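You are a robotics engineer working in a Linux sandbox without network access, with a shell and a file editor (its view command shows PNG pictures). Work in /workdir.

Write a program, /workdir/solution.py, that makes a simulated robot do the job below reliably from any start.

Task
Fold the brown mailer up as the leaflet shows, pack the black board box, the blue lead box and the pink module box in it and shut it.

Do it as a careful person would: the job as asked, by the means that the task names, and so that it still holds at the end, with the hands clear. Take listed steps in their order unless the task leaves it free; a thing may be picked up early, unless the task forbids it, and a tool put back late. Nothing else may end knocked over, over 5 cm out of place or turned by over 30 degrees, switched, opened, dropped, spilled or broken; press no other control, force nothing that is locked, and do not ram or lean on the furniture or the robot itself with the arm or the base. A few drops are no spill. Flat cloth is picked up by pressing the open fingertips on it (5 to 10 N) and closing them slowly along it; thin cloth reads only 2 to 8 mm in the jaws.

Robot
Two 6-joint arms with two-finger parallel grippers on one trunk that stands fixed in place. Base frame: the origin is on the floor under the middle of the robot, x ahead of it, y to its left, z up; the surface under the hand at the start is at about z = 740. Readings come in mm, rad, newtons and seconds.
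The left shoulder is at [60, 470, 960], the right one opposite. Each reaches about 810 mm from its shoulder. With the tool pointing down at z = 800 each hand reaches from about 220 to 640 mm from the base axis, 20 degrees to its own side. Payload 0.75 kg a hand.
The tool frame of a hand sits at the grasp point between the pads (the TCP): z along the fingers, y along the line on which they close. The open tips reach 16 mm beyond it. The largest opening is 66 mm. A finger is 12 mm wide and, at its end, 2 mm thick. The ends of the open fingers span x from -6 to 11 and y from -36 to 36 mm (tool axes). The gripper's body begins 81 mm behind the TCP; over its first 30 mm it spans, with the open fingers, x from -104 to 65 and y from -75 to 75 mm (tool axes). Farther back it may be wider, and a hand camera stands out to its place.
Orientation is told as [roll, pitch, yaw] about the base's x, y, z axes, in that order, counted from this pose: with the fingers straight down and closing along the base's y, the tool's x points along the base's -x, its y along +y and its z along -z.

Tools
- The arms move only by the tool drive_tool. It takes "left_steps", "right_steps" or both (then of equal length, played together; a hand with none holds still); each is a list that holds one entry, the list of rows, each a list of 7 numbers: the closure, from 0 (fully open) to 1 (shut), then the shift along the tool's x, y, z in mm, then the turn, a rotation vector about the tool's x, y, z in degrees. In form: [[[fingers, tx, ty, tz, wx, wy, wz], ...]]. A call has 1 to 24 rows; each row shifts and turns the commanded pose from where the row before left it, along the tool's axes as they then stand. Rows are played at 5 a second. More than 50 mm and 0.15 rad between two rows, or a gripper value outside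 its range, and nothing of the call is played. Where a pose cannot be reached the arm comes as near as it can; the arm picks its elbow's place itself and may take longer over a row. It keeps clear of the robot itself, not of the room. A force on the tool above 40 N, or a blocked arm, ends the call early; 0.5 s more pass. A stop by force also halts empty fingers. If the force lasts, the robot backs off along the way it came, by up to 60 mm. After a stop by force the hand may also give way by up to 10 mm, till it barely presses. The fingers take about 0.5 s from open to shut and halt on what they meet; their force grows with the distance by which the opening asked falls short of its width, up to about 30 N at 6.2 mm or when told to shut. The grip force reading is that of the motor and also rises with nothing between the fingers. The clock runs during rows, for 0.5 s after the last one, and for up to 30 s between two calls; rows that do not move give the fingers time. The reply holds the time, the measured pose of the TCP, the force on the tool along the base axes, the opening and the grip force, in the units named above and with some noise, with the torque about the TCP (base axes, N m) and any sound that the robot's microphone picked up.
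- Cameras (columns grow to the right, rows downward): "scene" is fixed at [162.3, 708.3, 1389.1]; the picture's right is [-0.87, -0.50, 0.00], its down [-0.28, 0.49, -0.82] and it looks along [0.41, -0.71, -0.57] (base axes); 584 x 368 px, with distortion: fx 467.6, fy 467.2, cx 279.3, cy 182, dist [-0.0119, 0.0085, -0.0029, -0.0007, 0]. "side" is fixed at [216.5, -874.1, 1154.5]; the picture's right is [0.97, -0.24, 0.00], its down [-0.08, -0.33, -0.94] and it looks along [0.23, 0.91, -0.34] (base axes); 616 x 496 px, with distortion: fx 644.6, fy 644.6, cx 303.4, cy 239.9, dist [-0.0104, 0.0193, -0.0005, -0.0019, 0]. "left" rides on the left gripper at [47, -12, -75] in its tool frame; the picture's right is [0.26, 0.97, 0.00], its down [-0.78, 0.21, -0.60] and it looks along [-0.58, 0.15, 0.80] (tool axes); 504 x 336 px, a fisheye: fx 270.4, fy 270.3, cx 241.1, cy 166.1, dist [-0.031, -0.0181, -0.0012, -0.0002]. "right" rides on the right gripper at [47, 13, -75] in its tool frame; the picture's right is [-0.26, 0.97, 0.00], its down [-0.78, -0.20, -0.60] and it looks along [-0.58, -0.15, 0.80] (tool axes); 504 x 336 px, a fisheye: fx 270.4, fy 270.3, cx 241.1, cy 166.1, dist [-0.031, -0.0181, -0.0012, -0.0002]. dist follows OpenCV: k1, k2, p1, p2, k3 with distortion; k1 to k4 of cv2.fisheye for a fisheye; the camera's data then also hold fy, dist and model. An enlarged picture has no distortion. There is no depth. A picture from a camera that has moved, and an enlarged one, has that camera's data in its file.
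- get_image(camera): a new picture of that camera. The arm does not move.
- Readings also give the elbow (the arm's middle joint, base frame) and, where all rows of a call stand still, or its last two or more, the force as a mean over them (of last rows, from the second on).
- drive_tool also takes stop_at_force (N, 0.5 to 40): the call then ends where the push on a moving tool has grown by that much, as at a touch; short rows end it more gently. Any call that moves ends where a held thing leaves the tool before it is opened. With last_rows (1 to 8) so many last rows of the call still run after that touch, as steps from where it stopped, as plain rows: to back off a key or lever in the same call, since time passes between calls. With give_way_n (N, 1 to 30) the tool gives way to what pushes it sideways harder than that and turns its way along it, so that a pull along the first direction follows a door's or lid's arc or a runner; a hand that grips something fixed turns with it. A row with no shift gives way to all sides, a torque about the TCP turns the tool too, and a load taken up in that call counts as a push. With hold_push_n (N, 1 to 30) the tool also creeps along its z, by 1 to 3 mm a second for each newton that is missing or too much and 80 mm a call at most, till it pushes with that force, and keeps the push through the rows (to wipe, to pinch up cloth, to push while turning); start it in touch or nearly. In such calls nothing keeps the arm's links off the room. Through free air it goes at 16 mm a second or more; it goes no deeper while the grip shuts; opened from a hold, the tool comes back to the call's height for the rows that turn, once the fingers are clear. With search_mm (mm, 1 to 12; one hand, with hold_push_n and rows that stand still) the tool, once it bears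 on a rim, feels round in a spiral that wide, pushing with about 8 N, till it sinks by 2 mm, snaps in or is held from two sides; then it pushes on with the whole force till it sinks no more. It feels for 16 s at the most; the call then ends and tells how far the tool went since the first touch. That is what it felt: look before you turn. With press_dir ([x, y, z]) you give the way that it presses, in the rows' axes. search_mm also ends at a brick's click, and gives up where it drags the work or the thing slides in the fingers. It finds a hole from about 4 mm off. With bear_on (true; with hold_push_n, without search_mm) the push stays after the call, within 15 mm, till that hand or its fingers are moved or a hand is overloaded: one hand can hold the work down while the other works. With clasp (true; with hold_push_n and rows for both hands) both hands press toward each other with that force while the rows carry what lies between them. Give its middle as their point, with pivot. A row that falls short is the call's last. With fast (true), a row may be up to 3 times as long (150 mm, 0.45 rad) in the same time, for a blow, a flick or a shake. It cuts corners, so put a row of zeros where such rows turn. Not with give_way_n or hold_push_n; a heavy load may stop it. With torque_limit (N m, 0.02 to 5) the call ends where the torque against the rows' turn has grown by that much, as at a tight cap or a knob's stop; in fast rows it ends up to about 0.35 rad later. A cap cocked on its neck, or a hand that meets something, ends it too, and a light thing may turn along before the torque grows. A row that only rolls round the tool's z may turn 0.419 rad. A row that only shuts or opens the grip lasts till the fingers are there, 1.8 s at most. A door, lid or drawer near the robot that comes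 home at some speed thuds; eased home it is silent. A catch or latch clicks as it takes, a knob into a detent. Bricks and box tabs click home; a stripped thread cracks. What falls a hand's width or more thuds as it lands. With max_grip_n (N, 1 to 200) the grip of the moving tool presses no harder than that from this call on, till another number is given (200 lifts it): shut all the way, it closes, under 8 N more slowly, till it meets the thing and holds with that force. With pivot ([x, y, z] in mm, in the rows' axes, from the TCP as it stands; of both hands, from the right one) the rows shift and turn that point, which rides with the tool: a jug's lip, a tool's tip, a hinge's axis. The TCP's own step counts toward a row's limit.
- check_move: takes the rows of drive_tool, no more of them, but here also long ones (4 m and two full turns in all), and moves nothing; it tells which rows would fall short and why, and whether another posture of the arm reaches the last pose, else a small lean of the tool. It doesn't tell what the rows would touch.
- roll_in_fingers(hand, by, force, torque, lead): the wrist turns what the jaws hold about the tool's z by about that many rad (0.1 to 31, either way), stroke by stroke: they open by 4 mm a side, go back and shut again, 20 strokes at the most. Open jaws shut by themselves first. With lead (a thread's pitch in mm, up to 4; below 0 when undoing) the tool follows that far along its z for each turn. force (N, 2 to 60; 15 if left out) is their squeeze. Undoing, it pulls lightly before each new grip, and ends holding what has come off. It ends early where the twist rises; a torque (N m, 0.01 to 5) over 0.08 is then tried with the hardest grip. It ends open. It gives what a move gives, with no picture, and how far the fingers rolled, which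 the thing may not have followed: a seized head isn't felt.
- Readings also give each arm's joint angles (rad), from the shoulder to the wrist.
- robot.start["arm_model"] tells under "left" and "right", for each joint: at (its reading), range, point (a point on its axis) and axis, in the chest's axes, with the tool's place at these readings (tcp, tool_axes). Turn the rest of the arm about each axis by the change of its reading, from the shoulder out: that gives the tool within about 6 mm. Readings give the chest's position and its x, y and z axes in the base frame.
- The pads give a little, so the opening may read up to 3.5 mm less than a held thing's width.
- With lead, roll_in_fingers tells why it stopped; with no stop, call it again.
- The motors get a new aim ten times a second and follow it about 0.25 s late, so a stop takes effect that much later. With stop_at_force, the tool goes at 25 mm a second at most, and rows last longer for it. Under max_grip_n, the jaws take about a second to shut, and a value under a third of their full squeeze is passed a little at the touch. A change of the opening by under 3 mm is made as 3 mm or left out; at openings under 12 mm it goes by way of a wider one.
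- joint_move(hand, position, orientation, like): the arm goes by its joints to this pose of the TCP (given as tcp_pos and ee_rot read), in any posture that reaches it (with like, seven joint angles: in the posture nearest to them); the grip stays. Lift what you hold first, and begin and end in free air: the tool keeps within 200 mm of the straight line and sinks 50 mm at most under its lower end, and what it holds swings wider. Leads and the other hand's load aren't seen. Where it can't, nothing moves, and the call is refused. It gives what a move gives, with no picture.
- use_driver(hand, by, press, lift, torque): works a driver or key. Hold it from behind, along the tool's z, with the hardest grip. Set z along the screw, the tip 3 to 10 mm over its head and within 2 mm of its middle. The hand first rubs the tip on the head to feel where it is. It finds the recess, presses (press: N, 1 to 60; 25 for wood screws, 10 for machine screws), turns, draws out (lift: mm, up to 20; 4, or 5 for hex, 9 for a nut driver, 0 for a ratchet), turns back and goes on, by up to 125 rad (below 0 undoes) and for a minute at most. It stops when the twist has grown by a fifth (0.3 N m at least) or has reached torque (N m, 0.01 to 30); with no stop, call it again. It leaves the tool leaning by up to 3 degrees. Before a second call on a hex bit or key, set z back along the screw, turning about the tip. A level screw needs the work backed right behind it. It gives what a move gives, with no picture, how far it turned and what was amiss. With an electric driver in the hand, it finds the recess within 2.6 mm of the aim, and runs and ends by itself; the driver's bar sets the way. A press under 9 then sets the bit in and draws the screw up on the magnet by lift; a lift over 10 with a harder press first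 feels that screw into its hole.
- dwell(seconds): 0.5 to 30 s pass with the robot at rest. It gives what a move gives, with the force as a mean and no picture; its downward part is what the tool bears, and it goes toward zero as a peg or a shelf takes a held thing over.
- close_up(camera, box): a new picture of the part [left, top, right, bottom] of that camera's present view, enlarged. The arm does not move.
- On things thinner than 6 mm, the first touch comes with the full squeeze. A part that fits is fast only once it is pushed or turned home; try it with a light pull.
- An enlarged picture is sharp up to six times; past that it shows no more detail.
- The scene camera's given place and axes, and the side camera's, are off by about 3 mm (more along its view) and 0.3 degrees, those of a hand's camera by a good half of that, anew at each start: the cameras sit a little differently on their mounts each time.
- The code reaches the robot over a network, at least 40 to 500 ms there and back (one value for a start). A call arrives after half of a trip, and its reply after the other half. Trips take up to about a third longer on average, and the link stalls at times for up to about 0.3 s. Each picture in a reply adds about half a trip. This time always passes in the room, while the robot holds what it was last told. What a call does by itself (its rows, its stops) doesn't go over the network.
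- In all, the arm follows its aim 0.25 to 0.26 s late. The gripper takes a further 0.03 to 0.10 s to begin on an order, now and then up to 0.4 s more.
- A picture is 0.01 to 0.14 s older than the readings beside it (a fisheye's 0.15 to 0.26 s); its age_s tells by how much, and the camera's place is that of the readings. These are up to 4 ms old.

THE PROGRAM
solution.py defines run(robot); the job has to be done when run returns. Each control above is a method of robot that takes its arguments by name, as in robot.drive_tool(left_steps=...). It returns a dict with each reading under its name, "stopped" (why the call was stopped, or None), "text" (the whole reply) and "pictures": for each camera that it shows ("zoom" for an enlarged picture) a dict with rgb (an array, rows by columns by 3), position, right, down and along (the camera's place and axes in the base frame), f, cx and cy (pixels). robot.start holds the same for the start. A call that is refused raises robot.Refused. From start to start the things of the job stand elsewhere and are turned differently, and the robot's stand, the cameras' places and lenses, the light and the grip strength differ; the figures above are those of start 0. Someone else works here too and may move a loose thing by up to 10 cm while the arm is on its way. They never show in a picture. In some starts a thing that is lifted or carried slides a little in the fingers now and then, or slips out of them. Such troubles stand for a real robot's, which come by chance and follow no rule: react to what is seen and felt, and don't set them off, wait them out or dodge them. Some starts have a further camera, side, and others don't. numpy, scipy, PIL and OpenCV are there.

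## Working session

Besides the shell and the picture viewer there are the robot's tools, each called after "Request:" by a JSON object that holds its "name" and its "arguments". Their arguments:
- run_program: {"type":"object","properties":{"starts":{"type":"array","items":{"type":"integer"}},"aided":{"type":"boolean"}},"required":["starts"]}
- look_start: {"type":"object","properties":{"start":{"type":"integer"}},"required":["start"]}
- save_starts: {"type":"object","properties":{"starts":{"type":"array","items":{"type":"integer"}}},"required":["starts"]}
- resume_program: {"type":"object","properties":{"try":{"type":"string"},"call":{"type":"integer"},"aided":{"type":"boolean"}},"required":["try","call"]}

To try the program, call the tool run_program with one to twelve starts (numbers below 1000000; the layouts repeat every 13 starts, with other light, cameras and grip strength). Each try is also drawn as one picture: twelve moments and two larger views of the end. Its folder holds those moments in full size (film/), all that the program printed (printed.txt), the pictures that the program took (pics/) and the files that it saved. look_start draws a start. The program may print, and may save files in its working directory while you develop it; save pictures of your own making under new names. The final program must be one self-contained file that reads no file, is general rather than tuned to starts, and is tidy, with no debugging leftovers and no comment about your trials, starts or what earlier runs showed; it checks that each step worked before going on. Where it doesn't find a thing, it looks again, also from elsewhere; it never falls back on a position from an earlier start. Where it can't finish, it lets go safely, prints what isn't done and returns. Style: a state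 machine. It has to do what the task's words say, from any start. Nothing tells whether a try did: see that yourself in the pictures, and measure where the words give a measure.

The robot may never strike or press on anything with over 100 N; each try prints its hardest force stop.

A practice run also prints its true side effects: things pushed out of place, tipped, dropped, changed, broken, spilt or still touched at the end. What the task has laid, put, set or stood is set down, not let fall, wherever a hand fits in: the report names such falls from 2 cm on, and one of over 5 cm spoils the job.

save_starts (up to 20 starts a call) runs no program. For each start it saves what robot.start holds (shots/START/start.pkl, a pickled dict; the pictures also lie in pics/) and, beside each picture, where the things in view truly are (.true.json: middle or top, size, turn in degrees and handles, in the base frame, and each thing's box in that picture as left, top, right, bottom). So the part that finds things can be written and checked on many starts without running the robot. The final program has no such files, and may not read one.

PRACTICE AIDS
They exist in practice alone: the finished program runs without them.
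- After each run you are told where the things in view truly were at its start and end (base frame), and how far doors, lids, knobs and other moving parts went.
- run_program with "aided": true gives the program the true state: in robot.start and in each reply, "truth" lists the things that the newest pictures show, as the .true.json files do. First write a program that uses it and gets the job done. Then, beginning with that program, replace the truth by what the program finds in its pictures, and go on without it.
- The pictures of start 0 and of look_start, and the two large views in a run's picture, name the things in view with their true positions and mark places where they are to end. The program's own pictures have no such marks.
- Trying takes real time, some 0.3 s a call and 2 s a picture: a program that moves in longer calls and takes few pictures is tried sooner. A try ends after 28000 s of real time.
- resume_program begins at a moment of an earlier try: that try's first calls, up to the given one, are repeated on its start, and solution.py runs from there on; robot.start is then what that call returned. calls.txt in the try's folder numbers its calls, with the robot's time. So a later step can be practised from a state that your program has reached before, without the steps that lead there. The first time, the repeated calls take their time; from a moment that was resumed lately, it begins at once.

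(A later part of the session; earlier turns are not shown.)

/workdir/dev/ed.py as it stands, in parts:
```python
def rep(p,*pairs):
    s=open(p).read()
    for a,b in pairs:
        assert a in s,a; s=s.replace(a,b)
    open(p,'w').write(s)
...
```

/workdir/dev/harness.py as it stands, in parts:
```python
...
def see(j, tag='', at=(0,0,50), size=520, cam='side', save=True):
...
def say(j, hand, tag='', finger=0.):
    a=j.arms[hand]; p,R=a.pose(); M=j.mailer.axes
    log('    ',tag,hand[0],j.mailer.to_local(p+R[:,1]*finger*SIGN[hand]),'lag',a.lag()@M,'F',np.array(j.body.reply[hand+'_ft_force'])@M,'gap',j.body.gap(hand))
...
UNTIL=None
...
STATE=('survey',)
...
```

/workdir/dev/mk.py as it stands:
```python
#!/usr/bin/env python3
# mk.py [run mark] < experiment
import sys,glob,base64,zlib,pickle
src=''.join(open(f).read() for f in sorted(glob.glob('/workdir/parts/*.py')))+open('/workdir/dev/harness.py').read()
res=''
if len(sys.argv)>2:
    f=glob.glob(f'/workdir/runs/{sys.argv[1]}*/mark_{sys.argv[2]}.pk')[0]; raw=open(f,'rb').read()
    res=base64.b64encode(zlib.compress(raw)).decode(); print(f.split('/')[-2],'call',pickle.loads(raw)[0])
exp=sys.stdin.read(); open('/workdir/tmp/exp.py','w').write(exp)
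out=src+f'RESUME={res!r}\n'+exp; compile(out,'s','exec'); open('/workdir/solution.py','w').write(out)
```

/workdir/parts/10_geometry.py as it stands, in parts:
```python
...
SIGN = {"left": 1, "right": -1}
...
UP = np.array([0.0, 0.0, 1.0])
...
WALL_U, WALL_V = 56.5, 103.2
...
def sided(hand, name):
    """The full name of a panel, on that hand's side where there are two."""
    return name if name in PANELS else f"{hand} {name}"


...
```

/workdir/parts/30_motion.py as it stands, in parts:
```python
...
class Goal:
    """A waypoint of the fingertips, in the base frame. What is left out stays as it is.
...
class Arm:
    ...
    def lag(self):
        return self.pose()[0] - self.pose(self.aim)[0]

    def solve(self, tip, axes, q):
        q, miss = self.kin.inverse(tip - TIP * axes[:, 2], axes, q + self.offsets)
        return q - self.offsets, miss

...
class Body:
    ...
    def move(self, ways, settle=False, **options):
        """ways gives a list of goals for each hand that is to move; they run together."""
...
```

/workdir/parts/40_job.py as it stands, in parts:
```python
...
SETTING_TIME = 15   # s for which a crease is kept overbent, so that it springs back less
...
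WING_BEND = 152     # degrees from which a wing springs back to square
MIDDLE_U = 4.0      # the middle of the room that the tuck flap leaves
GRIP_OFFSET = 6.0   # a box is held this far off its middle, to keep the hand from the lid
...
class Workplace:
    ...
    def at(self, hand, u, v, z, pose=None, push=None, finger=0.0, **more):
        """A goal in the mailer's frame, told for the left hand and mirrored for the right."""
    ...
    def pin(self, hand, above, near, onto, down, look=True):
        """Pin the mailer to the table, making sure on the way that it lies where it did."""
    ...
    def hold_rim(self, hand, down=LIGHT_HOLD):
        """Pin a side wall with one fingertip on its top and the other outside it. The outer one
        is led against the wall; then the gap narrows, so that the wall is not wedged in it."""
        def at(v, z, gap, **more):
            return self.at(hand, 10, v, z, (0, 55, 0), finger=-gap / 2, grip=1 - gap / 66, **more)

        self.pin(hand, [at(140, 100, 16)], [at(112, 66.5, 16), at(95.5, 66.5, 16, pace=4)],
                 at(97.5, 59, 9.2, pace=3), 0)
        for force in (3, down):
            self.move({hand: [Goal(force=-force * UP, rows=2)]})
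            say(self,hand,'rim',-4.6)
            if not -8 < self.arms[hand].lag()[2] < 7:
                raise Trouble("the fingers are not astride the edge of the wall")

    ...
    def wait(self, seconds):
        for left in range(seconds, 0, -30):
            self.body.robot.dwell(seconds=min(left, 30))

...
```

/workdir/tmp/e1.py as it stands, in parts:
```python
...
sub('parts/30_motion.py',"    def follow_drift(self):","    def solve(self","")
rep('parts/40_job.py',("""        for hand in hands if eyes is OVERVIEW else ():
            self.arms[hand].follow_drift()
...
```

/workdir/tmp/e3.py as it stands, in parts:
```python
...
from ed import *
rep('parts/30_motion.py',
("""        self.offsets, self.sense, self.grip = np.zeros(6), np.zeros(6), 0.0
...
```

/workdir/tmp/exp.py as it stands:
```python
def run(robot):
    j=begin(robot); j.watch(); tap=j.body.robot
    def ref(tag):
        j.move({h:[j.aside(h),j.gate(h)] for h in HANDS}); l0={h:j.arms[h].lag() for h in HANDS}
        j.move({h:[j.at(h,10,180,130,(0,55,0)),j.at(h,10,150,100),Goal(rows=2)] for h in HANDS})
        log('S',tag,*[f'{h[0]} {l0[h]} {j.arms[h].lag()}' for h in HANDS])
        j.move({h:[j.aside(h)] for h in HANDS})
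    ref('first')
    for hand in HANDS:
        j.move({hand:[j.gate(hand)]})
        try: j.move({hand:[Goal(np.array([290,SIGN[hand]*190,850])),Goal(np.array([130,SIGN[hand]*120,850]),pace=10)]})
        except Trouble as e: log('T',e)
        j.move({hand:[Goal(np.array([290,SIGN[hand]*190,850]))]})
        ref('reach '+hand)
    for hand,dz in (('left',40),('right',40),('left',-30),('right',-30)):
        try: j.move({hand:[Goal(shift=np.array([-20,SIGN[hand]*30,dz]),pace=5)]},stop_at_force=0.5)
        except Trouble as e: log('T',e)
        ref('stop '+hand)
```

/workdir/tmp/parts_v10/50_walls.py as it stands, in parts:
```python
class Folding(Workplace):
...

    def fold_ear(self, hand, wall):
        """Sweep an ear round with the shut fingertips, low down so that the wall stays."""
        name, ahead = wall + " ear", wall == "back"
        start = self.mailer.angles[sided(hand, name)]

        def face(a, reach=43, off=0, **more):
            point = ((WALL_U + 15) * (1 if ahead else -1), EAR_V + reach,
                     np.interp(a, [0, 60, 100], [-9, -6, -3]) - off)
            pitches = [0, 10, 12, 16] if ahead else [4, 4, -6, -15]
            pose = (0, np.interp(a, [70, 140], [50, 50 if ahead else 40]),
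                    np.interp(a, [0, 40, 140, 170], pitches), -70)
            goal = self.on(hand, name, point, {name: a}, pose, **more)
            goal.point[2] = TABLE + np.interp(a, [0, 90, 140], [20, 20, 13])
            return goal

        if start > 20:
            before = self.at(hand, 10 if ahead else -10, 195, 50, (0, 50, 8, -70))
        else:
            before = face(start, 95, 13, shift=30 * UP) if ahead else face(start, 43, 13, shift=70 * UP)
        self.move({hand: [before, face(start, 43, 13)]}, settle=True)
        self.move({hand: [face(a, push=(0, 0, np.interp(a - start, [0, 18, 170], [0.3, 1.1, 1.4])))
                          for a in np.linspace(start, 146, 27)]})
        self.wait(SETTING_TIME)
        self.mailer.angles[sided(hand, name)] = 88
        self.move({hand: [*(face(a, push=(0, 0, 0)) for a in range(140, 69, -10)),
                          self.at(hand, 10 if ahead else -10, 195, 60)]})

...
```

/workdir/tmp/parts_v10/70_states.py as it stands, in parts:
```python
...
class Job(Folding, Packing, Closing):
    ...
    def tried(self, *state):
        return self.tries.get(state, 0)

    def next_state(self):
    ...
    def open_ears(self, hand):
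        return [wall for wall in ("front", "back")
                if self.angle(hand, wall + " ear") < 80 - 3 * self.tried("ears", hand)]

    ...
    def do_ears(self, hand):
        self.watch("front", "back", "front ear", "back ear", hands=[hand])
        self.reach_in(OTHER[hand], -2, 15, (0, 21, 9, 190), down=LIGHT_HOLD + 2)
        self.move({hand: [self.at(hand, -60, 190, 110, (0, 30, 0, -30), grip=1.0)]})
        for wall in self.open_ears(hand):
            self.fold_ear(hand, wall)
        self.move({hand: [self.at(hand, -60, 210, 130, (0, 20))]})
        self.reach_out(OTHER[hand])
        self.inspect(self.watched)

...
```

```bash
cd /workdir; python3 - <<'EOF'
import sys; sys.path.insert(0,'dev')
from ed import *
rep('parts/30_motion.py',
("""    def solve(self, tip""","""    def make_up_sag(self):
        \"\"\"In free air: command the hand higher from now on, if it hangs too low.\"\"\"
        tcp, axes = self.command
        self.command = (tcp + np.clip(self.lag()[2] + 1.5, -9, 0) * UP, axes)

    def solve(self, tip"""))
rep('parts/40_job.py',
("""        self.pin(hand, [at(140, 100, 16)], [at(112""","""        self.move({hand: [at(140, 100, 16), Goal(rows=2)]})
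        say(self,hand,'sag')
        self.arms[hand].make_up_sag()
        self.pin(hand, [at(140, 100, 16)], [at(112"""))
rep('parts/50_walls.py',
("def fold_ear(self, hand, wall):","def fold_ear(self, hand, wall, reach):"),
("def face(a, reach=43, off=0, **more):\n            point = ((WALL_U","def face(a, reach=reach, off=0, **more):\n            point = ((WALL_U"),
("""            before = face(start, 95, 13, shift=30 * UP) if ahead else face(start, 43, 13, shift=70 * UP)
        self.move({hand: [before, face(start, 43, 13)]}, settle=True)
""","""            before = face(start, 95, 13, shift=30 * UP) if ahead else face(start, off=13, shift=70 * UP)
        self.move({hand: [before, face(start, off=13)]}, settle=True)
        say(self,hand,'ear')
"""),
("""        self.wait(SETTING_TIME)
        self.mailer.angles[sided(hand, name)] = 88
""","""        self.wait(SETTING_TIME); say(self,hand,'ear swept'); see(self,'ear',at=(0,SIGN[hand]*100,30),size=300,cam='scene')
        self.mailer.angles[sided(hand, name)] = 88
"""))
rep('parts/70_states.py',
("""        for wall in self.open_ears(hand):
            self.fold_ear(hand, wall)
""","""        for wall in self.open_ears(hand):
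            self.fold_ear(hand, wall, EAR_REACH - 5 * min(self.tried("ears", hand) - 1, 2))
"""))
rep('parts/40_job.py',("MIDDLE_U = 4.0","EAR_REACH = 43      # mm from its crease at which an ear is pushed\nMIDDLE_U = 4.0"))
EOF
cat > tmp/ear_exp.py <<'EOF'
SEE=True; UNTIL='ears_left'
EOF
python3 dev/mk.py 112_start132 ears_right1 < tmp/ear_exp.py
```

```text
112_start132 call 352
```

Request:
{"name": "resume_program", "arguments": {"try": "112_start132", "call": 352, "aided": true}}

```text
start 132: the program ran to its end; ended at 693 s after 46 calls; force stops 0; side effects: none; picture: runs/115_start132/film.png
truly, at the start (base frame, mm): brown mailer middle [335.0, -128.0, 741.0], turned -59.0 degrees; black board box middle [342.0, -472.0, 749.0], turned 70.0 degrees; brown mailer inside top [339.0, -126.0, 743.0], turned -59.0 degrees; blue lead box middle [451.0, 279.0, 750.0], turned -8.0 degrees; pink module box middle [538.0, -342.0, 757.0], turned -135.0 degrees; brown mailer left back ear middle [344.0, 22.0, 741.0], turned to 0.0 degrees (shut 90.0, open 0.0); brown mailer left lid wing middle [425.0, 56.0, 741.0], turned to 0.0 degrees (shut 90.0, open 0.0); brown mailer left outer wall middle [268.0, -14.0, 741.0], turned to -0.0 degrees (shut 90.0, open 0.0); brown mailer left wall top middle [252.0, 14.0, 741.0], turned to 0.0 degrees (shut 90.0, open 0.0); brown mailer left inner wall middle [235.0, 41.0, 741.0], turned to 0.0 degrees (shut 90.0, open 0.0); brown mailer back wall middle [409.0, -85.0, 741.0], turned to -0.0 degrees (shut 90.0, open 0.0); brown mailer lid middle [481.0, -42.0, 741.0], turned to -0.0 degrees (shut 90.0, open 0.0); brown mailer left front ear middle [200.0, -64.0, 741.0], turned to -0.0 degrees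 (shut 90.0, open 0.0); brown mailer tuck flap middle [551.0, -1.0, 741.0], turned to -0.0 degrees (shut 90.0, open 0.0); brown mailer front wall middle [262.0, -172.0, 741.0], turned to 0.0 degrees (shut 90.0, open 0.0); brown mailer right back ear middle [471.0, -193.0, 741.0], turned to 0.0 degrees (shut 90.0, open 0.0)
truly, at the end (base frame, mm): brown mailer middle [396.0, -21.0, 741.0], turned -89.0 degrees; black board box middle [342.0, -472.0, 749.0], turned 70.0 degrees; brown mailer inside top [400.0, -21.0, 743.0], turned -89.0 degrees; blue lead box middle [457.0, 344.0, 750.0], turned 12.0 degrees; pink module box middle [543.0, -419.0, 757.0], turned 5.0 degrees; brown mailer left lid wing middle [452.0, 93.0, 855.0], turned to 0.2 degrees (shut 90.0, open 0.0); brown mailer right lid wing middle [458.0, -133.0, 855.0], turned to -4.5 degrees (shut 90.0, open 0.0); brown mailer tuck flap middle [449.0, -20.0, 934.0], turned to -0.0 degrees (shut 90.0, open 0.0); brown mailer left front ear middle [322.0, 96.0, 770.0], turned to -39.6 degrees (shut 90.0, open 0.0); brown mailer right front ear middle [367.0, -123.0, 768.0], turned to 86.0 degrees (shut 90.0, open 0.0); brown mailer lid middle [454.0, -20.0, 854.0], turned to 8.5 degrees (shut 90.0, open 0.0); brown mailer front wall middle [340.0, -22.0, 770.0], turned to 91.9 degrees (shut 90.0, open 0.0); brown mailer right back ear middle [432.0, -120.0, 771.0], turned to 91.1 degrees (shut 90.0, open 0.0); brown mailer right outer wall middle [398.0, -154.0, 742.0], turned to 0.0 degrees (shut 90.0, open 0.0); brown mailer left outer wall middle [393.0, 111.0, 742.0], turned to 0.0 degrees (shut 90.0, open 0.0); brown mailer right wall top middle [399.0, -186.0, 742.0], turned to 0.0 degrees (shut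 90.0, open 0.0)
truly, parts that move: brown mailer left back ear turns from 90 (shut) to 0 (open) degrees: 0 at the start, -64.9 to 0.1 on the way, -36.2 at the end; brown mailer left lid wing turns from 90 (shut) to 0 (open) degrees: 0 at the start, 0 to 0.2 on the way, 0.2 at the end; brown mailer left outer wall turns from 90 (shut) to 0 (open) degrees: -0 at the start, -0.1 to 2.5 on the way, 0 at the end; brown mailer left wall top turns from 90 (shut) to 0 (open) degrees: 0 at the start, -0.9 to 0.4 on the way, -0.1 at the end; brown mailer left inner wall turns from 90 (shut) to 0 (open) degrees: 0 at the start, 0 to 1 on the way, 0.1 at the end; brown mailer back wall turns from 90 (shut) to 0 (open) degrees: -0 at the start, -0.1 to 158 on the way, 85 at the end; brown mailer lid turns from 90 (shut) to 0 (open) degrees: -0 at the start, -0 to 24.6 on the way, 8.5 at the end; brown mailer left front ear turns from 90 (shut) to 0 (open) degrees: -0 at the start, -70.2 to 0.2 on the way, -39.6 at the end
 .. ears_left1
```

```bash
cd /workdir; cut -c1-200 runs/115_start132/log.txt | grep -v "GLANCE\|glance"; ls runs/115_start132/s*.png; cat dev/mont.py
```

```text
MARK ears_right1 352 t=0
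     ear r [-100.8 -117.4   20. ] lag [-0.5  1.   0. ] F [ 1.7  1.2 -3.5] gap 0.0
     ear swept r [-25.7 -70.5  10.7] lag [ 1.7 -3.7 -2.3] F [-0.9 -3.6  3.1] gap 0.0
  T 0 ear (395.0, -21.0, 741.0, 1.0, 0) back=87 front=92 LBE=-36 LFE=-40 lid=7 RBE=-36 RFE=144
     ear r [ 101.2 -122.5   18.1] lag [ 0.1 -1.7 -1.9] F [-0.5 -0.5 -2.2] gap 0.0
     ear swept r [ 39.3 -75.9  13.7] lag [10.4 -9.   0.7] F [-3.3 -5.4  4.7] gap 0.0
  T 1 ear (395.0, -20.0, 741.0, 1.0, 0) back=84 front=92 LFE=-40 lid=7 RBE=152 RFE=86 RW=-5
LOOK 398 402 -24 1.4 err 6.0 -2.7 0.4 front=92(92) back=87(85) RFE=83(86) RBE=91(91) |
MARK ears_left1 398 t=692
real 83.00490617752075
runs/115_start132/s00.png
runs/115_start132/s01.png
import sys,cv2,numpy as np,glob,os
# usage: mont.py cols width files...
cols=int(sys.argv[1]); W=int(sys.argv[2]); fs=[]
for a in sys.argv[3:]: fs+=sorted(glob.glob(a))
ims=[]
for f in fs:
    i=cv2.imread(f); i=cv2.resize(i,(W,int(i.shape[0]*W/i.shape[1])),interpolation=cv2.INTER_AREA if W<i.shape[1] else cv2.INTER_CUBIC)
    cv2.putText(i,os.path.basename(f)[:-4],(4,14),0,0.5,(0,255,255),1); ims.append(i)
rows=[]
for a in range(0,len(ims),cols):
    r=ims[a:a+cols]; H=max(i.shape[0] for i in r)
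    r=[np.pad(i,((0,H-i.shape[0]),(0,0),(0,0))) for i in r]+[np.zeros((H,W,3),np.uint8)]*(cols-len(r))
    rows.append(np.hstack(r))
cv2.imwrite('/workdir/tmp/m.png',np.vstack(rows))
```

```bash
cd /workdir; cat > solution.py <<'EOF'
import cv2
def run(robot):
    r=robot.start
    print([r[k] for k in ('left_tcp_pos','left_ft_force','right_tcp_pos','right_ft_force')])
    for c in ('right','left'):
        p=robot.get_image(camera=c)['pictures'][c]; cv2.imwrite(f's_{c}.png',p['rgb'][:,:,::-1])
    r=robot.close_up(camera='scene',box=[200,100,440,260]); cv2.imwrite('s_z.png',r['pictures']['zoom']['rgb'][:,:,::-1])
EOF
```

```text
(no output)
```

Request:
{"name": "resume_program", "arguments": {"try": "112_start132", "call": 373}}

```text
start 132: the program ran to its end; ended at 621 s after 3 calls; force stops 0; side effects: sample mailer is still touched; picture: runs/116_start132/film.png
truly, at the start (base frame, mm): brown mailer middle [335.0, -128.0, 741.0], turned -59.0 degrees; black board box middle [342.0, -472.0, 749.0], turned 70.0 degrees; brown mailer inside top [339.0, -126.0, 743.0], turned -59.0 degrees; blue lead box middle [451.0, 279.0, 750.0], turned -8.0 degrees; pink module box middle [538.0, -342.0, 757.0], turned -135.0 degrees; brown mailer left back ear middle [344.0, 22.0, 741.0], turned to 0.0 degrees (shut 90.0, open 0.0); brown mailer left lid wing middle [425.0, 56.0, 741.0], turned to 0.0 degrees (shut 90.0, open 0.0); brown mailer left outer wall middle [268.0, -14.0, 741.0], turned to -0.0 degrees (shut 90.0, open 0.0); brown mailer left wall top middle [252.0, 14.0, 741.0], turned to 0.0 degrees (shut 90.0, open 0.0); brown mailer left inner wall middle [235.0, 41.0, 741.0], turned to 0.0 degrees (shut 90.0, open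 0.0); brown mailer back wall middle [409.0, -85.0, 741.0], turned to -0.0 degrees (shut 90.0, open 0.0); brown mailer lid middle [481.0, -42.0, 741.0], turned to -0.0 degrees (shut 90.0, open 0.0); brown mailer left front ear middle [200.0, -64.0, 741.0], turned to -0.0 degrees (shut 90.0, open 0.0); brown mailer tuck flap middle [551.0, -1.0, 741.0], turned to -0.0 degrees (shut 90.0, open 0.0); brown mailer front wall middle [262.0, -172.0, 741.0], turned to 0.0 degrees (shut 90.0, open 0.0); brown mailer right back ear middle [471.0, -193.0, 741.0], turned to 0.0 degrees (shut 90.0, open 0.0)
truly, at the end (base frame, mm): brown mailer middle [401.0, -15.0, 741.0], turned -88.0 degrees; black board box middle [342.0, -472.0, 749.0], turned 70.0 degrees; brown mailer inside top [405.0, -15.0, 743.0], turned -88.0 degrees; blue lead box middle [457.0, 344.0, 750.0], turned 12.0 degrees; pink module box middle [543.0, -419.0, 757.0], turned 5.0 degrees; brown mailer right outer wall middle [406.0, -147.0, 742.0], turned to 0.1 degrees (shut 90.0, open 0.0); brown mailer right front ear middle [336.0, -140.0, 768.0], turned to -23.2 degrees (shut 90.0, open 0.0); brown mailer front wall middle [341.0, -17.0, 770.0], turned to 82.7 degrees (shut 90.0, open 0.0); brown mailer back wall middle [458.0, -13.0, 771.0], turned to 88.2 degrees (shut 90.0, open 0.0); brown mailer right wall top middle [407.0, -180.0, 742.0], turned to -0.1 degrees (shut 90.0, open 0.0); brown mailer right back ear middle [478.0, -132.0, 769.0], turned to -36.2 degrees (shut 90.0, open 0.0); brown mailer right inner wall middle [408.0, -212.0, 742.0], turned to 0.1 degrees (shut 90.0, open 0.0); brown mailer left outer wall middle [396.0, 117.0, 742.0], turned to 0.1 degrees (shut 90.0, open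 0.0); brown mailer lid middle [454.0, -13.0, 854.0], turned to 7.5 degrees (shut 90.0, open 0.0); brown mailer left front ear middle [321.0, 101.0, 767.0], turned to -40.1 degrees (shut 90.0, open 0.0); brown mailer right lid wing middle [460.0, -126.0, 855.0], turned to -5.2 degrees (shut 90.0, open 0.0)
truly, parts that move: brown mailer left back ear turns from 90 (shut) to 0 (open) degrees: 0 at the start, -36.2 to 0 on the way, -36.2 at the end; brown mailer left lid wing turns from 90 (shut) to 0 (open) degrees: 0 at the start, 0 to 0.2 on the way, 0.2 at the end; brown mailer left outer wall turns from 90 (shut) to 0 (open) degrees: -0 at the start, -0 to 0.1 on the way, 0.1 at the end; brown mailer left wall top turns from 90 (shut) to 0 (open) degrees: 0 at the start, -0.1 to 0 on the way, -0.1 at the end; brown mailer left inner wall turns from 90 (shut) to 0 (open) degrees: 0 at the start, 0 to 0.1 on the way, 0.1 at the end; brown mailer back wall turns from 90 (shut) to 0 (open) degrees: -0 at the start, -0 to 88.4 on the way, 88.2 at the end; brown mailer lid turns from 90 (shut) to 0 (open) degrees: -0 at the start, -0 to 7.5 on the way, 7.5 at the end; brown mailer left front ear turns from 90 (shut) to 0 (open) degrees: -0 at the start, -43.4 to -0 on the way, -40.1 at the end
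[[394.0, 3.0, 753.5], [-0.5, 1.9, 17.4], [379.8, -111.7, 765.4], [-2.3, -1.2, 2.9]]
```

```bash
cd /workdir; python3 dev/mont.py 3 504 'runs/116_start132/s_*.png'
```

```text
(no output)
```

View /workdir/tmp/m.png

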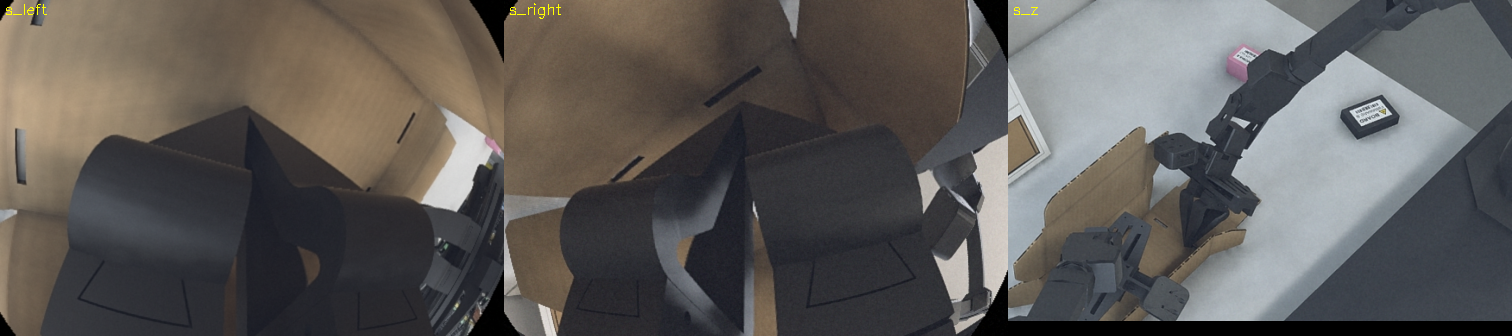

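```bash
cd /workdir; cat > tmp/ear_exp.py <<'EOF'
UNTIL='side_wall_left'
_b=begin
def begin(robot):
    global STATE
    j=_b(robot); j.mailer.angles.update({'right front ear':-23,'right back ear':-29}); STATE=j.next_state()
    j.arms['left'].command=(j.arms['left'].command[0]+0*UP,j.arms['left'].command[1])
    return j
EOF
python3 dev/mk.py 112_start132 ears_left1 < tmp/ear_exp.py
```

```text
112_start132 call 396
```

Request:
{"name": "resume_program", "arguments": {"try": "112_start132", "call": 396, "aided": true}}

```text
start 132: the program ran to its end; ended at 1261 s after 238 calls; force stops 0; side effects: none; picture: runs/117_start132/film.png
truly, at the start (base frame, mm): brown mailer middle [335.0, -128.0, 741.0], turned -59.0 degrees; black board box middle [342.0, -472.0, 749.0], turned 70.0 degrees; brown mailer inside top [339.0, -126.0, 743.0], turned -59.0 degrees; blue lead box middle [451.0, 279.0, 750.0], turned -8.0 degrees; pink module box middle [538.0, -342.0, 757.0], turned -135.0 degrees; brown mailer left back ear middle [344.0, 22.0, 741.0], turned to 0.0 degrees (shut 90.0, open 0.0); brown mailer left lid wing middle [425.0, 56.0, 741.0], turned to 0.0 degrees (shut 90.0, open 0.0); brown mailer left outer wall middle [268.0, -14.0, 741.0], turned to -0.0 degrees (shut 90.0, open 0.0); brown mailer left wall top middle [252.0, 14.0, 741.0], turned to 0.0 degrees (shut 90.0, open 0.0); brown mailer left inner wall middle [235.0, 41.0, 741.0], turned to 0.0 degrees (shut 90.0, open 0.0); brown mailer back wall middle [409.0, -85.0, 741.0], turned to -0.0 degrees (shut 90.0, open 0.0); brown mailer lid middle [481.0, -42.0, 741.0], turned to -0.0 degrees (shut 90.0, open 0.0); brown mailer left front ear middle [200.0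, -64.0, 741.0], turned to -0.0 degrees (shut 90.0, open 0.0); brown mailer tuck flap middle [551.0, -1.0, 741.0], turned to -0.0 degrees (shut 90.0, open 0.0); brown mailer front wall middle [262.0, -172.0, 741.0], turned to 0.0 degrees (shut 90.0, open 0.0); brown mailer right back ear middle [471.0, -193.0, 741.0], turned to 0.0 degrees (shut 90.0, open 0.0)
truly, at the end (base frame, mm): brown mailer middle [399.0, -18.0, 741.0], turned -89.0 degrees; black board box middle [342.0, -472.0, 749.0], turned 70.0 degrees; brown mailer inside top [403.0, -18.0, 743.0], turned -89.0 degrees; blue lead box middle [457.0, 344.0, 750.0], turned 12.0 degrees; pink module box middle [543.0, -419.0, 757.0], turned 5.0 degrees; brown mailer left lid wing middle [447.0, 96.0, 855.0], turned to 1.1 degrees (shut 90.0, open 0.0); brown mailer right lid wing middle [454.0, -130.0, 855.0], turned to -2.3 degrees (shut 90.0, open 0.0); brown mailer tuck flap middle [440.0, -17.0, 934.0], turned to -0.0 degrees (shut 90.0, open 0.0); brown mailer right wall top middle [402.0, -118.0, 799.0], turned to 92.7 degrees (shut 90.0, open 0.0); brown mailer right front ear middle [369.0, -119.0, 770.0], turned to 89.5 degrees (shut 90.0, open 0.0); brown mailer left front ear middle [365.0, 79.0, 770.0], turned to 93.9 degrees (shut 90.0, open 0.0); brown mailer right outer wall middle [402.0, -122.0, 771.0], turned to 89.5 degrees (shut 90.0, open 0.0); brown mailer right inner wall middle [401.0, -115.0, 771.0], turned to 86.6 degrees (shut 90.0, open 0.0); brown mailer lid middle [450.0, -17.0, 854.0], turned to 9.1 degrees (shut 90.0, open 0.0); brown mailer front wall middle [342.0, -20.0, 770.0], turned to 89.0 degrees (shut 90.0, open 0.0); brown mailer left back ear middle [429.0,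 81.0, 770.0], turned to 93.2 degrees (shut 90.0, open 0.0)
truly, parts that move: brown mailer left back ear turns from 90 (shut) to 0 (open) degrees: 0 at the start, -36.2 to 156.3 on the way, 93.2 at the end; brown mailer left lid wing turns from 90 (shut) to 0 (open) degrees: 0 at the start, 0 to 1.3 on the way, 1.1 at the end; brown mailer left outer wall turns from 90 (shut) to 0 (open) degrees: -0 at the start, -0 to 0.4 on the way, 0.2 at the end; brown mailer left wall top turns from 90 (shut) to 0 (open) degrees: 0 at the start, -0.2 to 0.2 on the way, -0.2 at the end; brown mailer left inner wall turns from 90 (shut) to 0 (open) degrees: 0 at the start, 0 to 0.2 on the way, 0.1 at the end; brown mailer back wall turns from 90 (shut) to 0 (open) degrees: -0 at the start, -0 to 91.7 on the way, 88.2 at the end; brown mailer lid turns from 90 (shut) to 0 (open) degrees: -0 at the start, -0 to 9.3 on the way, 9.1 at the end; brown mailer left front ear turns from 90 (shut) to 0 (open) degrees: -0 at the start, -77.6 to 157 on the way, 93.9 at the end
front_wall2 ears_right2 .. side_wall_left1
```

```bash
cd /workdir; grep "MARK\|LOOK\|TROUB\|ear" runs/117_start132/log.txt | cut -c1-170;  cat > tmp/lid_exp.py <<'EOF'
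_b=begin
def begin(robot):
    j=_b(robot); a=j.arms['left']; a.command=(a.command[0]+np.array([3,-4,9]),a.command[1])
    return j
EOF
python3 dev/mk.py 105_start130 lid1 < tmp/lid_exp.py
```

```text
MARK front_wall2 396 t=0
LOOK 434 409 -20 2.5 err 6.7 -3.1 0.5 front=97(97) back=90(89) LFE=-44(-44) RFE=-44(-44) |
MARK ears_right2 434 t=785
     ear r [ -96.7 -113.    18. ] lag [ 1.  -2.2 -2. ] F [ 2.2  1.7 -4. ] gap 0.0
     ear swept r [-30.1 -73.8  10.5] lag [-0.3 -2.8 -2.5] F [-0.1 -3.7  3.5] gap 0.0
     ear r [  97.3 -121.3   21.8] lag [1.8 0.5 1.8] F [-0.4 -0.5 -1.4] gap 0.0
     ear swept r [ 41.5 -80.8  13.4] lag [ 9.9 -9.8  0.4] F [-3.3 -5.8  6.6] gap 0.0
LOOK 478 409 -21 2.6 err 5.8 -2.5 0.6 front=92(92) back=87(86) RFE=84(86) RBE=90(90) |
MARK ears_left1 478 t=898
     ear l [-102.7  114.5   20. ] lag [ 0.1  0.2 -0. ] F [ 1.5 -1.6 -2.6] gap 0.0
     ear swept l [-34.9  62.8  14.5] lag [-6.7 -4.1  1.5] F [-1.9  3.3  2. ] gap 0.0
     ear l [102.9 120.9  19.5] lag [ 1.4  0.1 -0.5] F [-2.2  2.6  2.3] gap 0.0
     ear swept l [39.3 70.  19. ] lag [9.8 3.1 6. ] F [-2.7  6.   4.9] gap 0.0
LOOK 522 410 -19 2.5 err 6.0 -3.2 0.5 front=89(89) back=89(87) LFE=96(94) LBE=94(93) |
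MARK centre_3983 522 t=1013
LOOK 550 403 -21 1.1 err 6.4 -2.9 0.1 |
MARK side_wall_right1 550 t=1048
LOOK 582 403 -20 0.7 err 5.7 -3.2 -0.3 RO=1(0) RR=-7(1) RI=25(17) |
     near r [  -2.2 -103.9   69. ] lag [-2.5 -1.8 -4.9] F [-4.9 -5.9  4. ] gap 65.9
LOOK 604 404 -20 1.6 err 5.8 -2.8 0.6 RO=49(91) RR=50(55) RI=20(15) |
   ! 614 ['heard: click, click']
LOOK 634 405 -21 1.6 err 6.1 -3.2 0.6 RO=90(90) front=89(89) back=90(88) | RFE=90 RI=87
MARK side_wall_left1 634 t=1260
105_start130 call 862
```

Request:
{"name": "resume_program", "arguments": {"try": "105_start130", "call": 862, "aided": true}}

```text
start 130: the program ran to its end; ended at 1862 s after 56 calls; force stops 0; side effects: none; picture: runs/118_start130/film.png
truly, at the start (base frame, mm): brown mailer middle [376.0, -58.0, 741.0], turned -78.0 degrees; black board box middle [497.0, -342.0, 749.0], turned -174.0 degrees; brown mailer inside top [380.0, -57.0, 743.0], turned -78.0 degrees; blue lead box middle [441.0, 276.0, 750.0], turned 47.0 degrees; pink module box middle [647.0, -234.0, 757.0], turned -85.0 degrees; brown mailer right inner wall middle [417.0, -250.0, 741.0], turned to 0.0 degrees (shut 90.0, open 0.0); brown mailer right wall top middle [410.0, -219.0, 741.0], turned to 0.0 degrees (shut 90.0, open 0.0); brown mailer right outer wall middle [404.0, -188.0, 741.0], turned to -0.0 degrees (shut 90.0, open 0.0); brown mailer right back ear middle [484.0, -163.0, 741.0], turned to 0.0 degrees (shut 90.0, open 0.0); brown mailer right front ear middle [320.0, -198.0, 741.0], turned to -0.0 degrees (shut 90.0, open 0.0); brown mailer right lid wing middle [566.0, -133.0, 741.0], turned to 0.0 degrees (shut 90.0, open 0.0); brown mailer left front ear middle [268.0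, 47.0, 741.0], turned to -0.0 degrees (shut 90.0, open 0.0); brown mailer left outer wall middle [349.0, 72.0, 741.0], turned to -0.0 degrees (shut 90.0, open 0.0); brown mailer left wall top middle [342.0, 103.0, 741.0], turned to 0.0 degrees (shut 90.0, open 0.0); brown mailer left inner wall middle [335.0, 134.0, 741.0], turned to 0.0 degrees (shut 90.0, open 0.0); brown mailer front wall middle [293.0, -76.0, 741.0], turned to 0.0 degrees (shut 90.0, open 0.0)
truly, at the end (base frame, mm): brown mailer middle [412.0, -24.0, 741.0], turned -88.0 degrees; blue lead box middle [414.0, 32.0, 753.0], turned 179.0 degrees; pink module box middle [417.0, -21.0, 760.0], turned -178.0 degrees; brown mailer left wall top middle [408.0, 76.0, 799.0], turned to 93.8 degrees (shut 90.0, open 0.0); brown mailer right wall top middle [416.0, -125.0, 799.0], turned to 93.0 degrees (shut 90.0, open 0.0); brown mailer left lid wing middle [409.0, 66.0, 776.0], turned to 94.3 degrees (shut 90.0, open 0.0); brown mailer left outer wall middle [408.0, 79.0, 771.0], turned to 89.5 degrees (shut 90.0, open 0.0); brown mailer right lid wing middle [417.0, -116.0, 776.0], turned to 90.0 degrees (shut 90.0, open 0.0); brown mailer left inner wall middle [408.0, 72.0, 771.0], turned to 85.5 degrees (shut 90.0, open 0.0); brown mailer right outer wall middle [416.0, -128.0, 771.0], turned to 89.5 degrees (shut 90.0, open 0.0); brown mailer right inner wall middle [416.0, -121.0, 771.0], turned to 86.3 degrees (shut 90.0, open 0.0); brown mailer lid middle [413.0, -24.0, 797.0], turned to 91.5 degrees (shut 90.0, open 0.0); brown mailer left back ear middle [439.0, 77.0, 769.0], turned to 89.5 degrees (shut 90.0, open 0.0); brown mailer front wall middle [355.0, -27.0, 770.0], turned to 89.4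 degrees (shut 90.0, open 0.0); brown mailer tuck flap middle [358.0, -27.0, 769.0], turned to 88.0 degrees (shut 90.0, open 0.0); brown mailer back wall middle [468.0, -22.0, 771.0], turned to 90.9 degrees (shut 90.0, open 0.0)
truly, parts that move: brown mailer right inner wall turns from 90 (shut) to 0 (open) degrees: 0 at the start, 0 to 86.3 on the way, 86.3 at the end; brown mailer right wall top turns from 90 (shut) to 0 (open) degrees: 0 at the start, 0 to 93.1 on the way, 93 at the end; brown mailer right outer wall turns from 90 (shut) to 0 (open) degrees: -0 at the start, -0 to 89.5 on the way, 89.5 at the end; brown mailer right back ear turns from 90 (shut) to 0 (open) degrees: 0 at the start, 0 to 89.5 on the way, 89.5 at the end; brown mailer right front ear turns from 90 (shut) to 0 (open) degrees: -0 at the start, -0 to 89.5 on the way, 89.5 at the end; brown mailer right lid wing turns from 90 (shut) to 0 (open) degrees: 0 at the start, 0 to 90.2 on the way, 90 at the end; brown mailer left front ear turns from 90 (shut) to 0 (open) degrees: -0 at the start, -0 to 89.5 on the way, 89.5 at the end; brown mailer left outer wall turns from 90 (shut) to 0 (open) degrees: -0 at the start, -0 to 89.9 on the way, 89.5 at the end
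ALL DONE
 .. lid1
```

```bash
cd /workdir; grep "MARK\|LOOK\|TROUB\|rim\|sag" runs/118_start130/log.txt | cut -c1-170
```

```text
MARK lid1 862 t=0
     sag l [  8.6 145.2  87.6] lag [-1.4  0.6 -5.8] F [-2.2  1.9  1.7] gap 16.2
     rim l [11.6 96.  61.9] lag [ 1.7 -1.5  2.9] F [-0.2  0.   8.4] gap 9.5
     rim l [11.  97.6 60.4] lag [1.3 0.2 1.4] F [ 2.7 -3.4 23. ] gap 11.9
LOOK 897 412 -26 2.4 err 0.4 -2.1 0.4 lid=2(2) tuck=56(57) | LBE=90 LFE=90 LI=85 LR=95 RI=86 RR=93
LOOK 918 412 -26 2.5 err -0.1 -1.6 0.5 lid=95(92) tuck=84(88) | LBE=90 LI=86 LR=94 RI=86
```

```bash
cd /workdir; sed -i 's/^EAR_REACH = 43 /EAR_REACH = 40 /' parts/40_job.py; sed -i 's/EAR_REACH - 5 \* min/EAR_REACH - 4 * min/' parts/70_states.py; echo "" | python3 dev/mk.py; python3 dev/dry.py -b -l 8 2>&1 | grep "FAIL\|dry ok\|lim\|DONE\|Error" | grep -v jump | cut -c1-160; python3 dev/build.py; rm -rf tmp/parts_v11; cp -r parts tmp/parts_v11; cp solution.py tmp/final_v11.py; python3 -m pyflakes solution.py 2>&1 | head; wc -l solution.py; grep -n "say(\|see(\|log(\|note(\|mark(\|oops(\|before(\|after(" solution.py
```

```text
ALL DONE
dry ok
python3.13: No module named pyflakes
2100 solution.py
532:    shade = np.log(colours.sum(-1) + 0.2)
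```

Request:
{"name": "run_program", "arguments": {"starts": [137,138,139,140,141,142,143,144,145,146,147,148]}}

```text
start 137: the program ran to its end; ended at 1841 s after 928 calls; force stops 0; side effects: none; picture: runs/119_start137/film.png
truly, at the start (base frame, mm): brown mailer middle [344.0, -89.0, 741.0], turned -66.0 degrees; black board box middle [668.0, -170.0, 749.0], turned -155.0 degrees; brown mailer inside top [347.0, -87.0, 743.0], turned -66.0 degrees; blue lead box middle [407.0, 271.0, 750.0], turned -6.0 degrees; pink module box middle [327.0, -406.0, 757.0], turned 159.0 degrees; brown mailer right inner wall middle [424.0, -268.0, 741.0], turned to 0.0 degrees (shut 90.0, open 0.0); brown mailer right wall top middle [411.0, -239.0, 741.0], turned to 0.0 degrees (shut 90.0, open 0.0); brown mailer left back ear middle [370.0, 59.0, 741.0], turned to 0.0 degrees (shut 90.0, open 0.0); brown mailer left outer wall middle [290.0, 32.0, 741.0], turned to -0.0 degrees (shut 90.0, open 0.0); brown mailer left wall top middle [276.0, 62.0, 741.0], turned to 0.0 degrees (shut 90.0, open 0.0); brown mailer right front ear middle [318.0, -237.0, 741.0], turned to -0.0 degrees (shut 90.0, open 0.0); brown mailer right outer wall middle [398.0, -210.0, 741.0], turned to -0.0 degrees (shut 90.0, open 0.0); brown mailer left inner wall middle [264.0, 91.0, 741.0], turned to 0.0 degrees (shut 90.0, open 0.0); brown mailer left lid wing middle [453.0, 84.0, 741.0], turned to 0.0 degrees (shut 90.0, open 0.0); brown mailer back wall middle [422.0, -54.0, 741.0], turned to -0.0 degrees (shut 90.0, open 0.0); brown mailer left front ear middle [216.0, -9.0, 741.0], turned to -0.0 degrees (shut 90.0, open 0.0)
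truly, at the end (base frame, mm): brown mailer middle [415.0, -15.0, 741.0], turned -87.0 degrees; black board box middle [425.0, -68.0, 752.0], turned 5.0 degrees; brown mailer inside top [419.0, -15.0, 743.0], turned -87.0 degrees; blue lead box middle [419.0, 41.0, 753.0], turned 1.0 degrees; pink module box middle [420.0, -9.0, 760.0], turned 3.0 degrees; brown mailer right wall top middle [421.0, -115.0, 799.0], turned to 92.4 degrees (shut 90.0, open 0.0); brown mailer left wall top middle [410.0, 85.0, 799.0], turned to 94.1 degrees (shut 90.0, open 0.0); brown mailer right front ear middle [389.0, -117.0, 769.0], turned to 89.5 degrees (shut 90.0, open 0.0); brown mailer left front ear middle [378.0, 83.0, 769.0], turned to 89.6 degrees (shut 90.0, open 0.0); brown mailer right lid wing middle [421.0, -106.0, 776.0], turned to 91.5 degrees (shut 90.0, open 0.0); brown mailer left lid wing middle [411.0, 76.0, 776.0], turned to 93.7 degrees (shut 90.0, open 0.0); brown mailer right outer wall middle [421.0, -118.0, 771.0], turned to 89.5 degrees (shut 90.0, open 0.0); brown mailer right inner wall middle [421.0, -111.0, 771.0], turned to 86.9 degrees (shut 90.0, open 0.0); brown mailer left outer wall middle [410.0, 88.0, 771.0], turned to 89.5 degrees (shut 90.0, open 0.0); brown mailer left inner wall middle [410.0, 81.0, 771.0], turned to 85.2 degrees (shut 90.0, open 0.0); brown mailer lid middle [416.0, -15.0, 797.0], turned to 91.5 degrees (shut 90.0, open 0.0)
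truly, parts that move: brown mailer right inner wall turns from 90 (shut) to 0 (open) degrees: 0 at the start, -0.1 to 109.4 on the way, 86.9 at the end; brown mailer right wall top turns from 90 (shut) to 0 (open) degrees: 0 at the start, -0.3 to 98.2 on the way, 92.4 at the end; brown mailer left back ear turns from 90 (shut) to 0 (open) degrees: 0 at the start, -70.9 to 151.8 on the way, 89.5 at the end; brown mailer left outer wall turns from 90 (shut) to 0 (open) degrees: -0 at the start, -3.2 to 90.5 on the way, 89.5 at the end; brown mailer left wall top turns from 90 (shut) to 0 (open) degrees: 0 at the start, -0.7 to 98.8 on the way, 94.1 at the end; brown mailer right front ear turns from 90 (shut) to 0 (open) degrees: -0 at the start, -72.2 to 152.9 on the way, 89.5 at the end; brown mailer right outer wall turns from 90 (shut) to 0 (open) degrees: -0 at the start, -0 to 91.1 on the way, 89.5 at the end; brown mailer left inner wall turns from 90 (shut) to 0 (open) degrees: 0 at the start, -0.1 to 109.9 on the way, 85.2 at the end
The mailer is folded, packed and shut.

start 138: the program ran to its end; ended at 1778 s after 902 calls; force stops 0; side effects: none; picture: runs/119_start138/film.png
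truly, at the start (base frame, mm): brown mailer middle [357.0, -28.0, 741.0], turned -60.0 degrees; black board box middle [362.0, -307.0, 749.0], turned -28.0 degrees; brown mailer inside top [360.0, -26.0, 743.0], turned -60.0 degrees; blue lead box middle [461.0, 249.0, 750.0], turned -11.0 degrees; pink module box middle [526.0, -339.0, 757.0], turned 49.0 degrees; brown mailer left back ear middle [366.0, 122.0, 741.0], turned to 0.0 degrees (shut 90.0, open 0.0); brown mailer left lid wing middle [447.0, 156.0, 741.0], turned to 0.0 degrees (shut 90.0, open 0.0); brown mailer back wall middle [431.0, 15.0, 741.0], turned to -0.0 degrees (shut 90.0, open 0.0); brown mailer left outer wall middle [290.0, 86.0, 741.0], turned to -0.0 degrees (shut 90.0, open 0.0); brown mailer lid middle [503.0, 57.0, 741.0], turned to -0.0 degrees (shut 90.0, open 0.0); brown mailer left wall top middle [273.0, 114.0, 741.0], turned to 0.0 degrees (shut 90.0, open 0.0); brown mailer left inner wall middle [257.0, 141.0, 741.0], turned to 0.0 degrees (shut 90.0, open 0.0); brown mailer tuck flap middle [572.0, 98.0, 741.0], turned to -0.0 degrees (shut 90.0, open 0.0); brown mailer left front ear middle [221.0, 37.0, 741.0], turned to -0.0 degrees (shut 90.0, open 0.0); brown mailer right lid wing middle [561.0, -40.0, 741.0], turned to 0.0 degrees (shut 90.0, open 0.0); brown mailer front wall middle [283.0, -71.0, 741.0], turned to 0.0 degrees (shut 90.0, open 0.0)
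truly, at the end (base frame, mm): brown mailer middle [420.0, -22.0, 741.0], turned -87.0 degrees; black board box middle [434.0, -73.0, 752.0], turned 8.0 degrees; brown mailer inside top [424.0, -22.0, 743.0], turned -87.0 degrees; blue lead box middle [426.0, 35.0, 753.0], turned 1.0 degrees; pink module box middle [426.0, -19.0, 760.0], turned -173.0 degrees; brown mailer right wall top middle [426.0, -122.0, 799.0], turned to 92.3 degrees (shut 90.0, open 0.0); brown mailer left wall top middle [414.0, 78.0, 800.0], turned to 86.2 degrees (shut 90.0, open 0.0); brown mailer right front ear middle [394.0, -124.0, 769.0], turned to 89.5 degrees (shut 90.0, open 0.0); brown mailer left front ear middle [383.0, 76.0, 769.0], turned to 89.5 degrees (shut 90.0, open 0.0); brown mailer right lid wing middle [426.0, -114.0, 776.0], turned to 90.8 degrees (shut 90.0, open 0.0); brown mailer right outer wall middle [426.0, -125.0, 771.0], turned to 89.5 degrees (shut 90.0, open 0.0); brown mailer right inner wall middle [425.0, -118.0, 771.0], turned to 87.0 degrees (shut 90.0, open 0.0); brown mailer left lid wing middle [415.0, 70.0, 776.0], turned to 90.5 degrees (shut 90.0, open 0.0); brown mailer left outer wall middle [414.0, 81.0, 771.0], turned to 89.5 degrees (shut 90.0, open 0.0); brown mailer left inner wall middle [415.0, 74.0, 771.0], turned to 93.1 degrees (shut 90.0, open 0.0); brown mailer lid middle [421.0, -22.0, 797.0], turned to 91.5 degrees (shut 90.0, open 0.0)
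truly, parts that move: brown mailer left back ear turns from 90 (shut) to 0 (open) degrees: 0 at the start, -75.8 to 150.8 on the way, 89.5 at the end; brown mailer left lid wing turns from 90 (shut) to 0 (open) degrees: 0 at the start, 0 to 151.6 on the way, 90.5 at the end; brown mailer back wall turns from 90 (shut) to 0 (open) degrees: -0 at the start, -0.1 to 161.4 on the way, 91.3 at the end; brown mailer left outer wall turns from 90 (shut) to 0 (open) degrees: -0 at the start, -0.1 to 90.5 on the way, 89.5 at the end; brown mailer lid turns from 90 (shut) to 0 (open) degrees: -0 at the start, -11.5 to 91.5 on the way, 91.5 at the end; brown mailer left wall top turns from 90 (shut) to 0 (open) degrees: 0 at the start, -1 to 98.9 on the way, 86.2 at the end; brown mailer left inner wall turns from 90 (shut) to 0 (open) degrees: 0 at the start, 0 to 109.8 on the way, 93.1 at the end; brown mailer tuck flap turns from 90 (shut) to 0 (open) degrees: -0 at the start, -0 to 124.1 on the way, 88 at the end
trouble: the arm was stopped: stopped in row 7 (right hand): the held thing left the tool; the commanded pose is now the measured one
The mailer is folded, packed and shut.

start 139: the program ran to its end; ended at 2010 s after 901 calls; force stops 0; side effects: none; picture: runs/119_start139/film.png
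truly, at the start (base frame, mm): brown mailer middle [344.0, -70.0, 741.0], turned -77.0 degrees; black board box middle [659.0, -226.0, 749.0], turned -8.0 degrees; brown mailer inside top [348.0, -69.0, 743.0], turned -77.0 degrees; blue lead box middle [543.0, 303.0, 750.0], turned -94.0 degrees; pink module box middle [414.0, -323.0, 757.0], turned 179.0 degrees; brown mailer left outer wall middle [315.0, 60.0, 741.0], turned to -0.0 degrees (shut 90.0, open 0.0); brown mailer left front ear middle [235.0, 34.0, 741.0], turned to -0.0 degrees (shut 90.0, open 0.0); brown mailer left wall top middle [308.0, 91.0, 741.0], turned to 0.0 degrees (shut 90.0, open 0.0); brown mailer left inner wall middle [301.0, 122.0, 741.0], turned to 0.0 degrees (shut 90.0, open 0.0); brown mailer right front ear middle [289.0, -210.0, 741.0], turned to -0.0 degrees (shut 90.0, open 0.0); brown mailer left back ear middle [399.0, 71.0, 741.0], turned to 0.0 degrees (shut 90.0, open 0.0); brown mailer right outer wall middle [373.0, -199.0, 741.0], turned to -0.0 degrees (shut 90.0, open 0.0); brown mailer front wall middle [261.0, -88.0, 741.0], turned to 0.0 degrees (shut 90.0, open 0.0); brown mailer right wall top middle [380.0, -231.0, 741.0], turned to 0.0 degrees (shut 90.0, open 0.0); brown mailer right inner wall middle [387.0, -262.0, 741.0], turned to 0.0 degrees (shut 90.0, open 0.0); brown mailer right back ear middle [453.0, -173.0, 741.0], turned to 0.0 degrees (shut 90.0, open 0.0)
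truly, at the end (base frame, mm): brown mailer middle [405.0, -13.0, 741.0], turned -88.0 degrees; black board box middle [413.0, -69.0, 752.0], turned 6.0 degrees; brown mailer inside top [409.0, -13.0, 743.0], turned -88.0 degrees; blue lead box middle [413.0, 41.0, 753.0], turned 176.0 degrees; pink module box middle [410.0, -13.0, 760.0], turned -178.0 degrees; brown mailer right wall top middle [408.0, -113.0, 799.0], turned to 92.3 degrees (shut 90.0, open 0.0); brown mailer left wall top middle [402.0, 87.0, 799.0], turned to 94.3 degrees (shut 90.0, open 0.0); brown mailer right front ear middle [376.0, -114.0, 769.0], turned to 89.5 degrees (shut 90.0, open 0.0); brown mailer left front ear middle [370.0, 86.0, 769.0], turned to 89.7 degrees (shut 90.0, open 0.0); brown mailer right lid wing middle [408.0, -104.0, 776.0], turned to 92.4 degrees (shut 90.0, open 0.0); brown mailer left lid wing middle [403.0, 77.0, 776.0], turned to 94.3 degrees (shut 90.0, open 0.0); brown mailer right outer wall middle [408.0, -117.0, 771.0], turned to 89.5 degrees (shut 90.0, open 0.0); brown mailer right inner wall middle [408.0, -109.0, 771.0], turned to 87.0 degrees (shut 90.0, open 0.0); brown mailer left outer wall middle [402.0, 90.0, 771.0], turned to 89.6 degrees (shut 90.0, open 0.0); brown mailer left inner wall middle [402.0, 83.0, 770.0], turned to 85.0 degrees (shut 90.0, open 0.0); brown mailer lid middle [406.0, -13.0, 797.0], turned to 91.5 degrees (shut 90.0, open 0.0)
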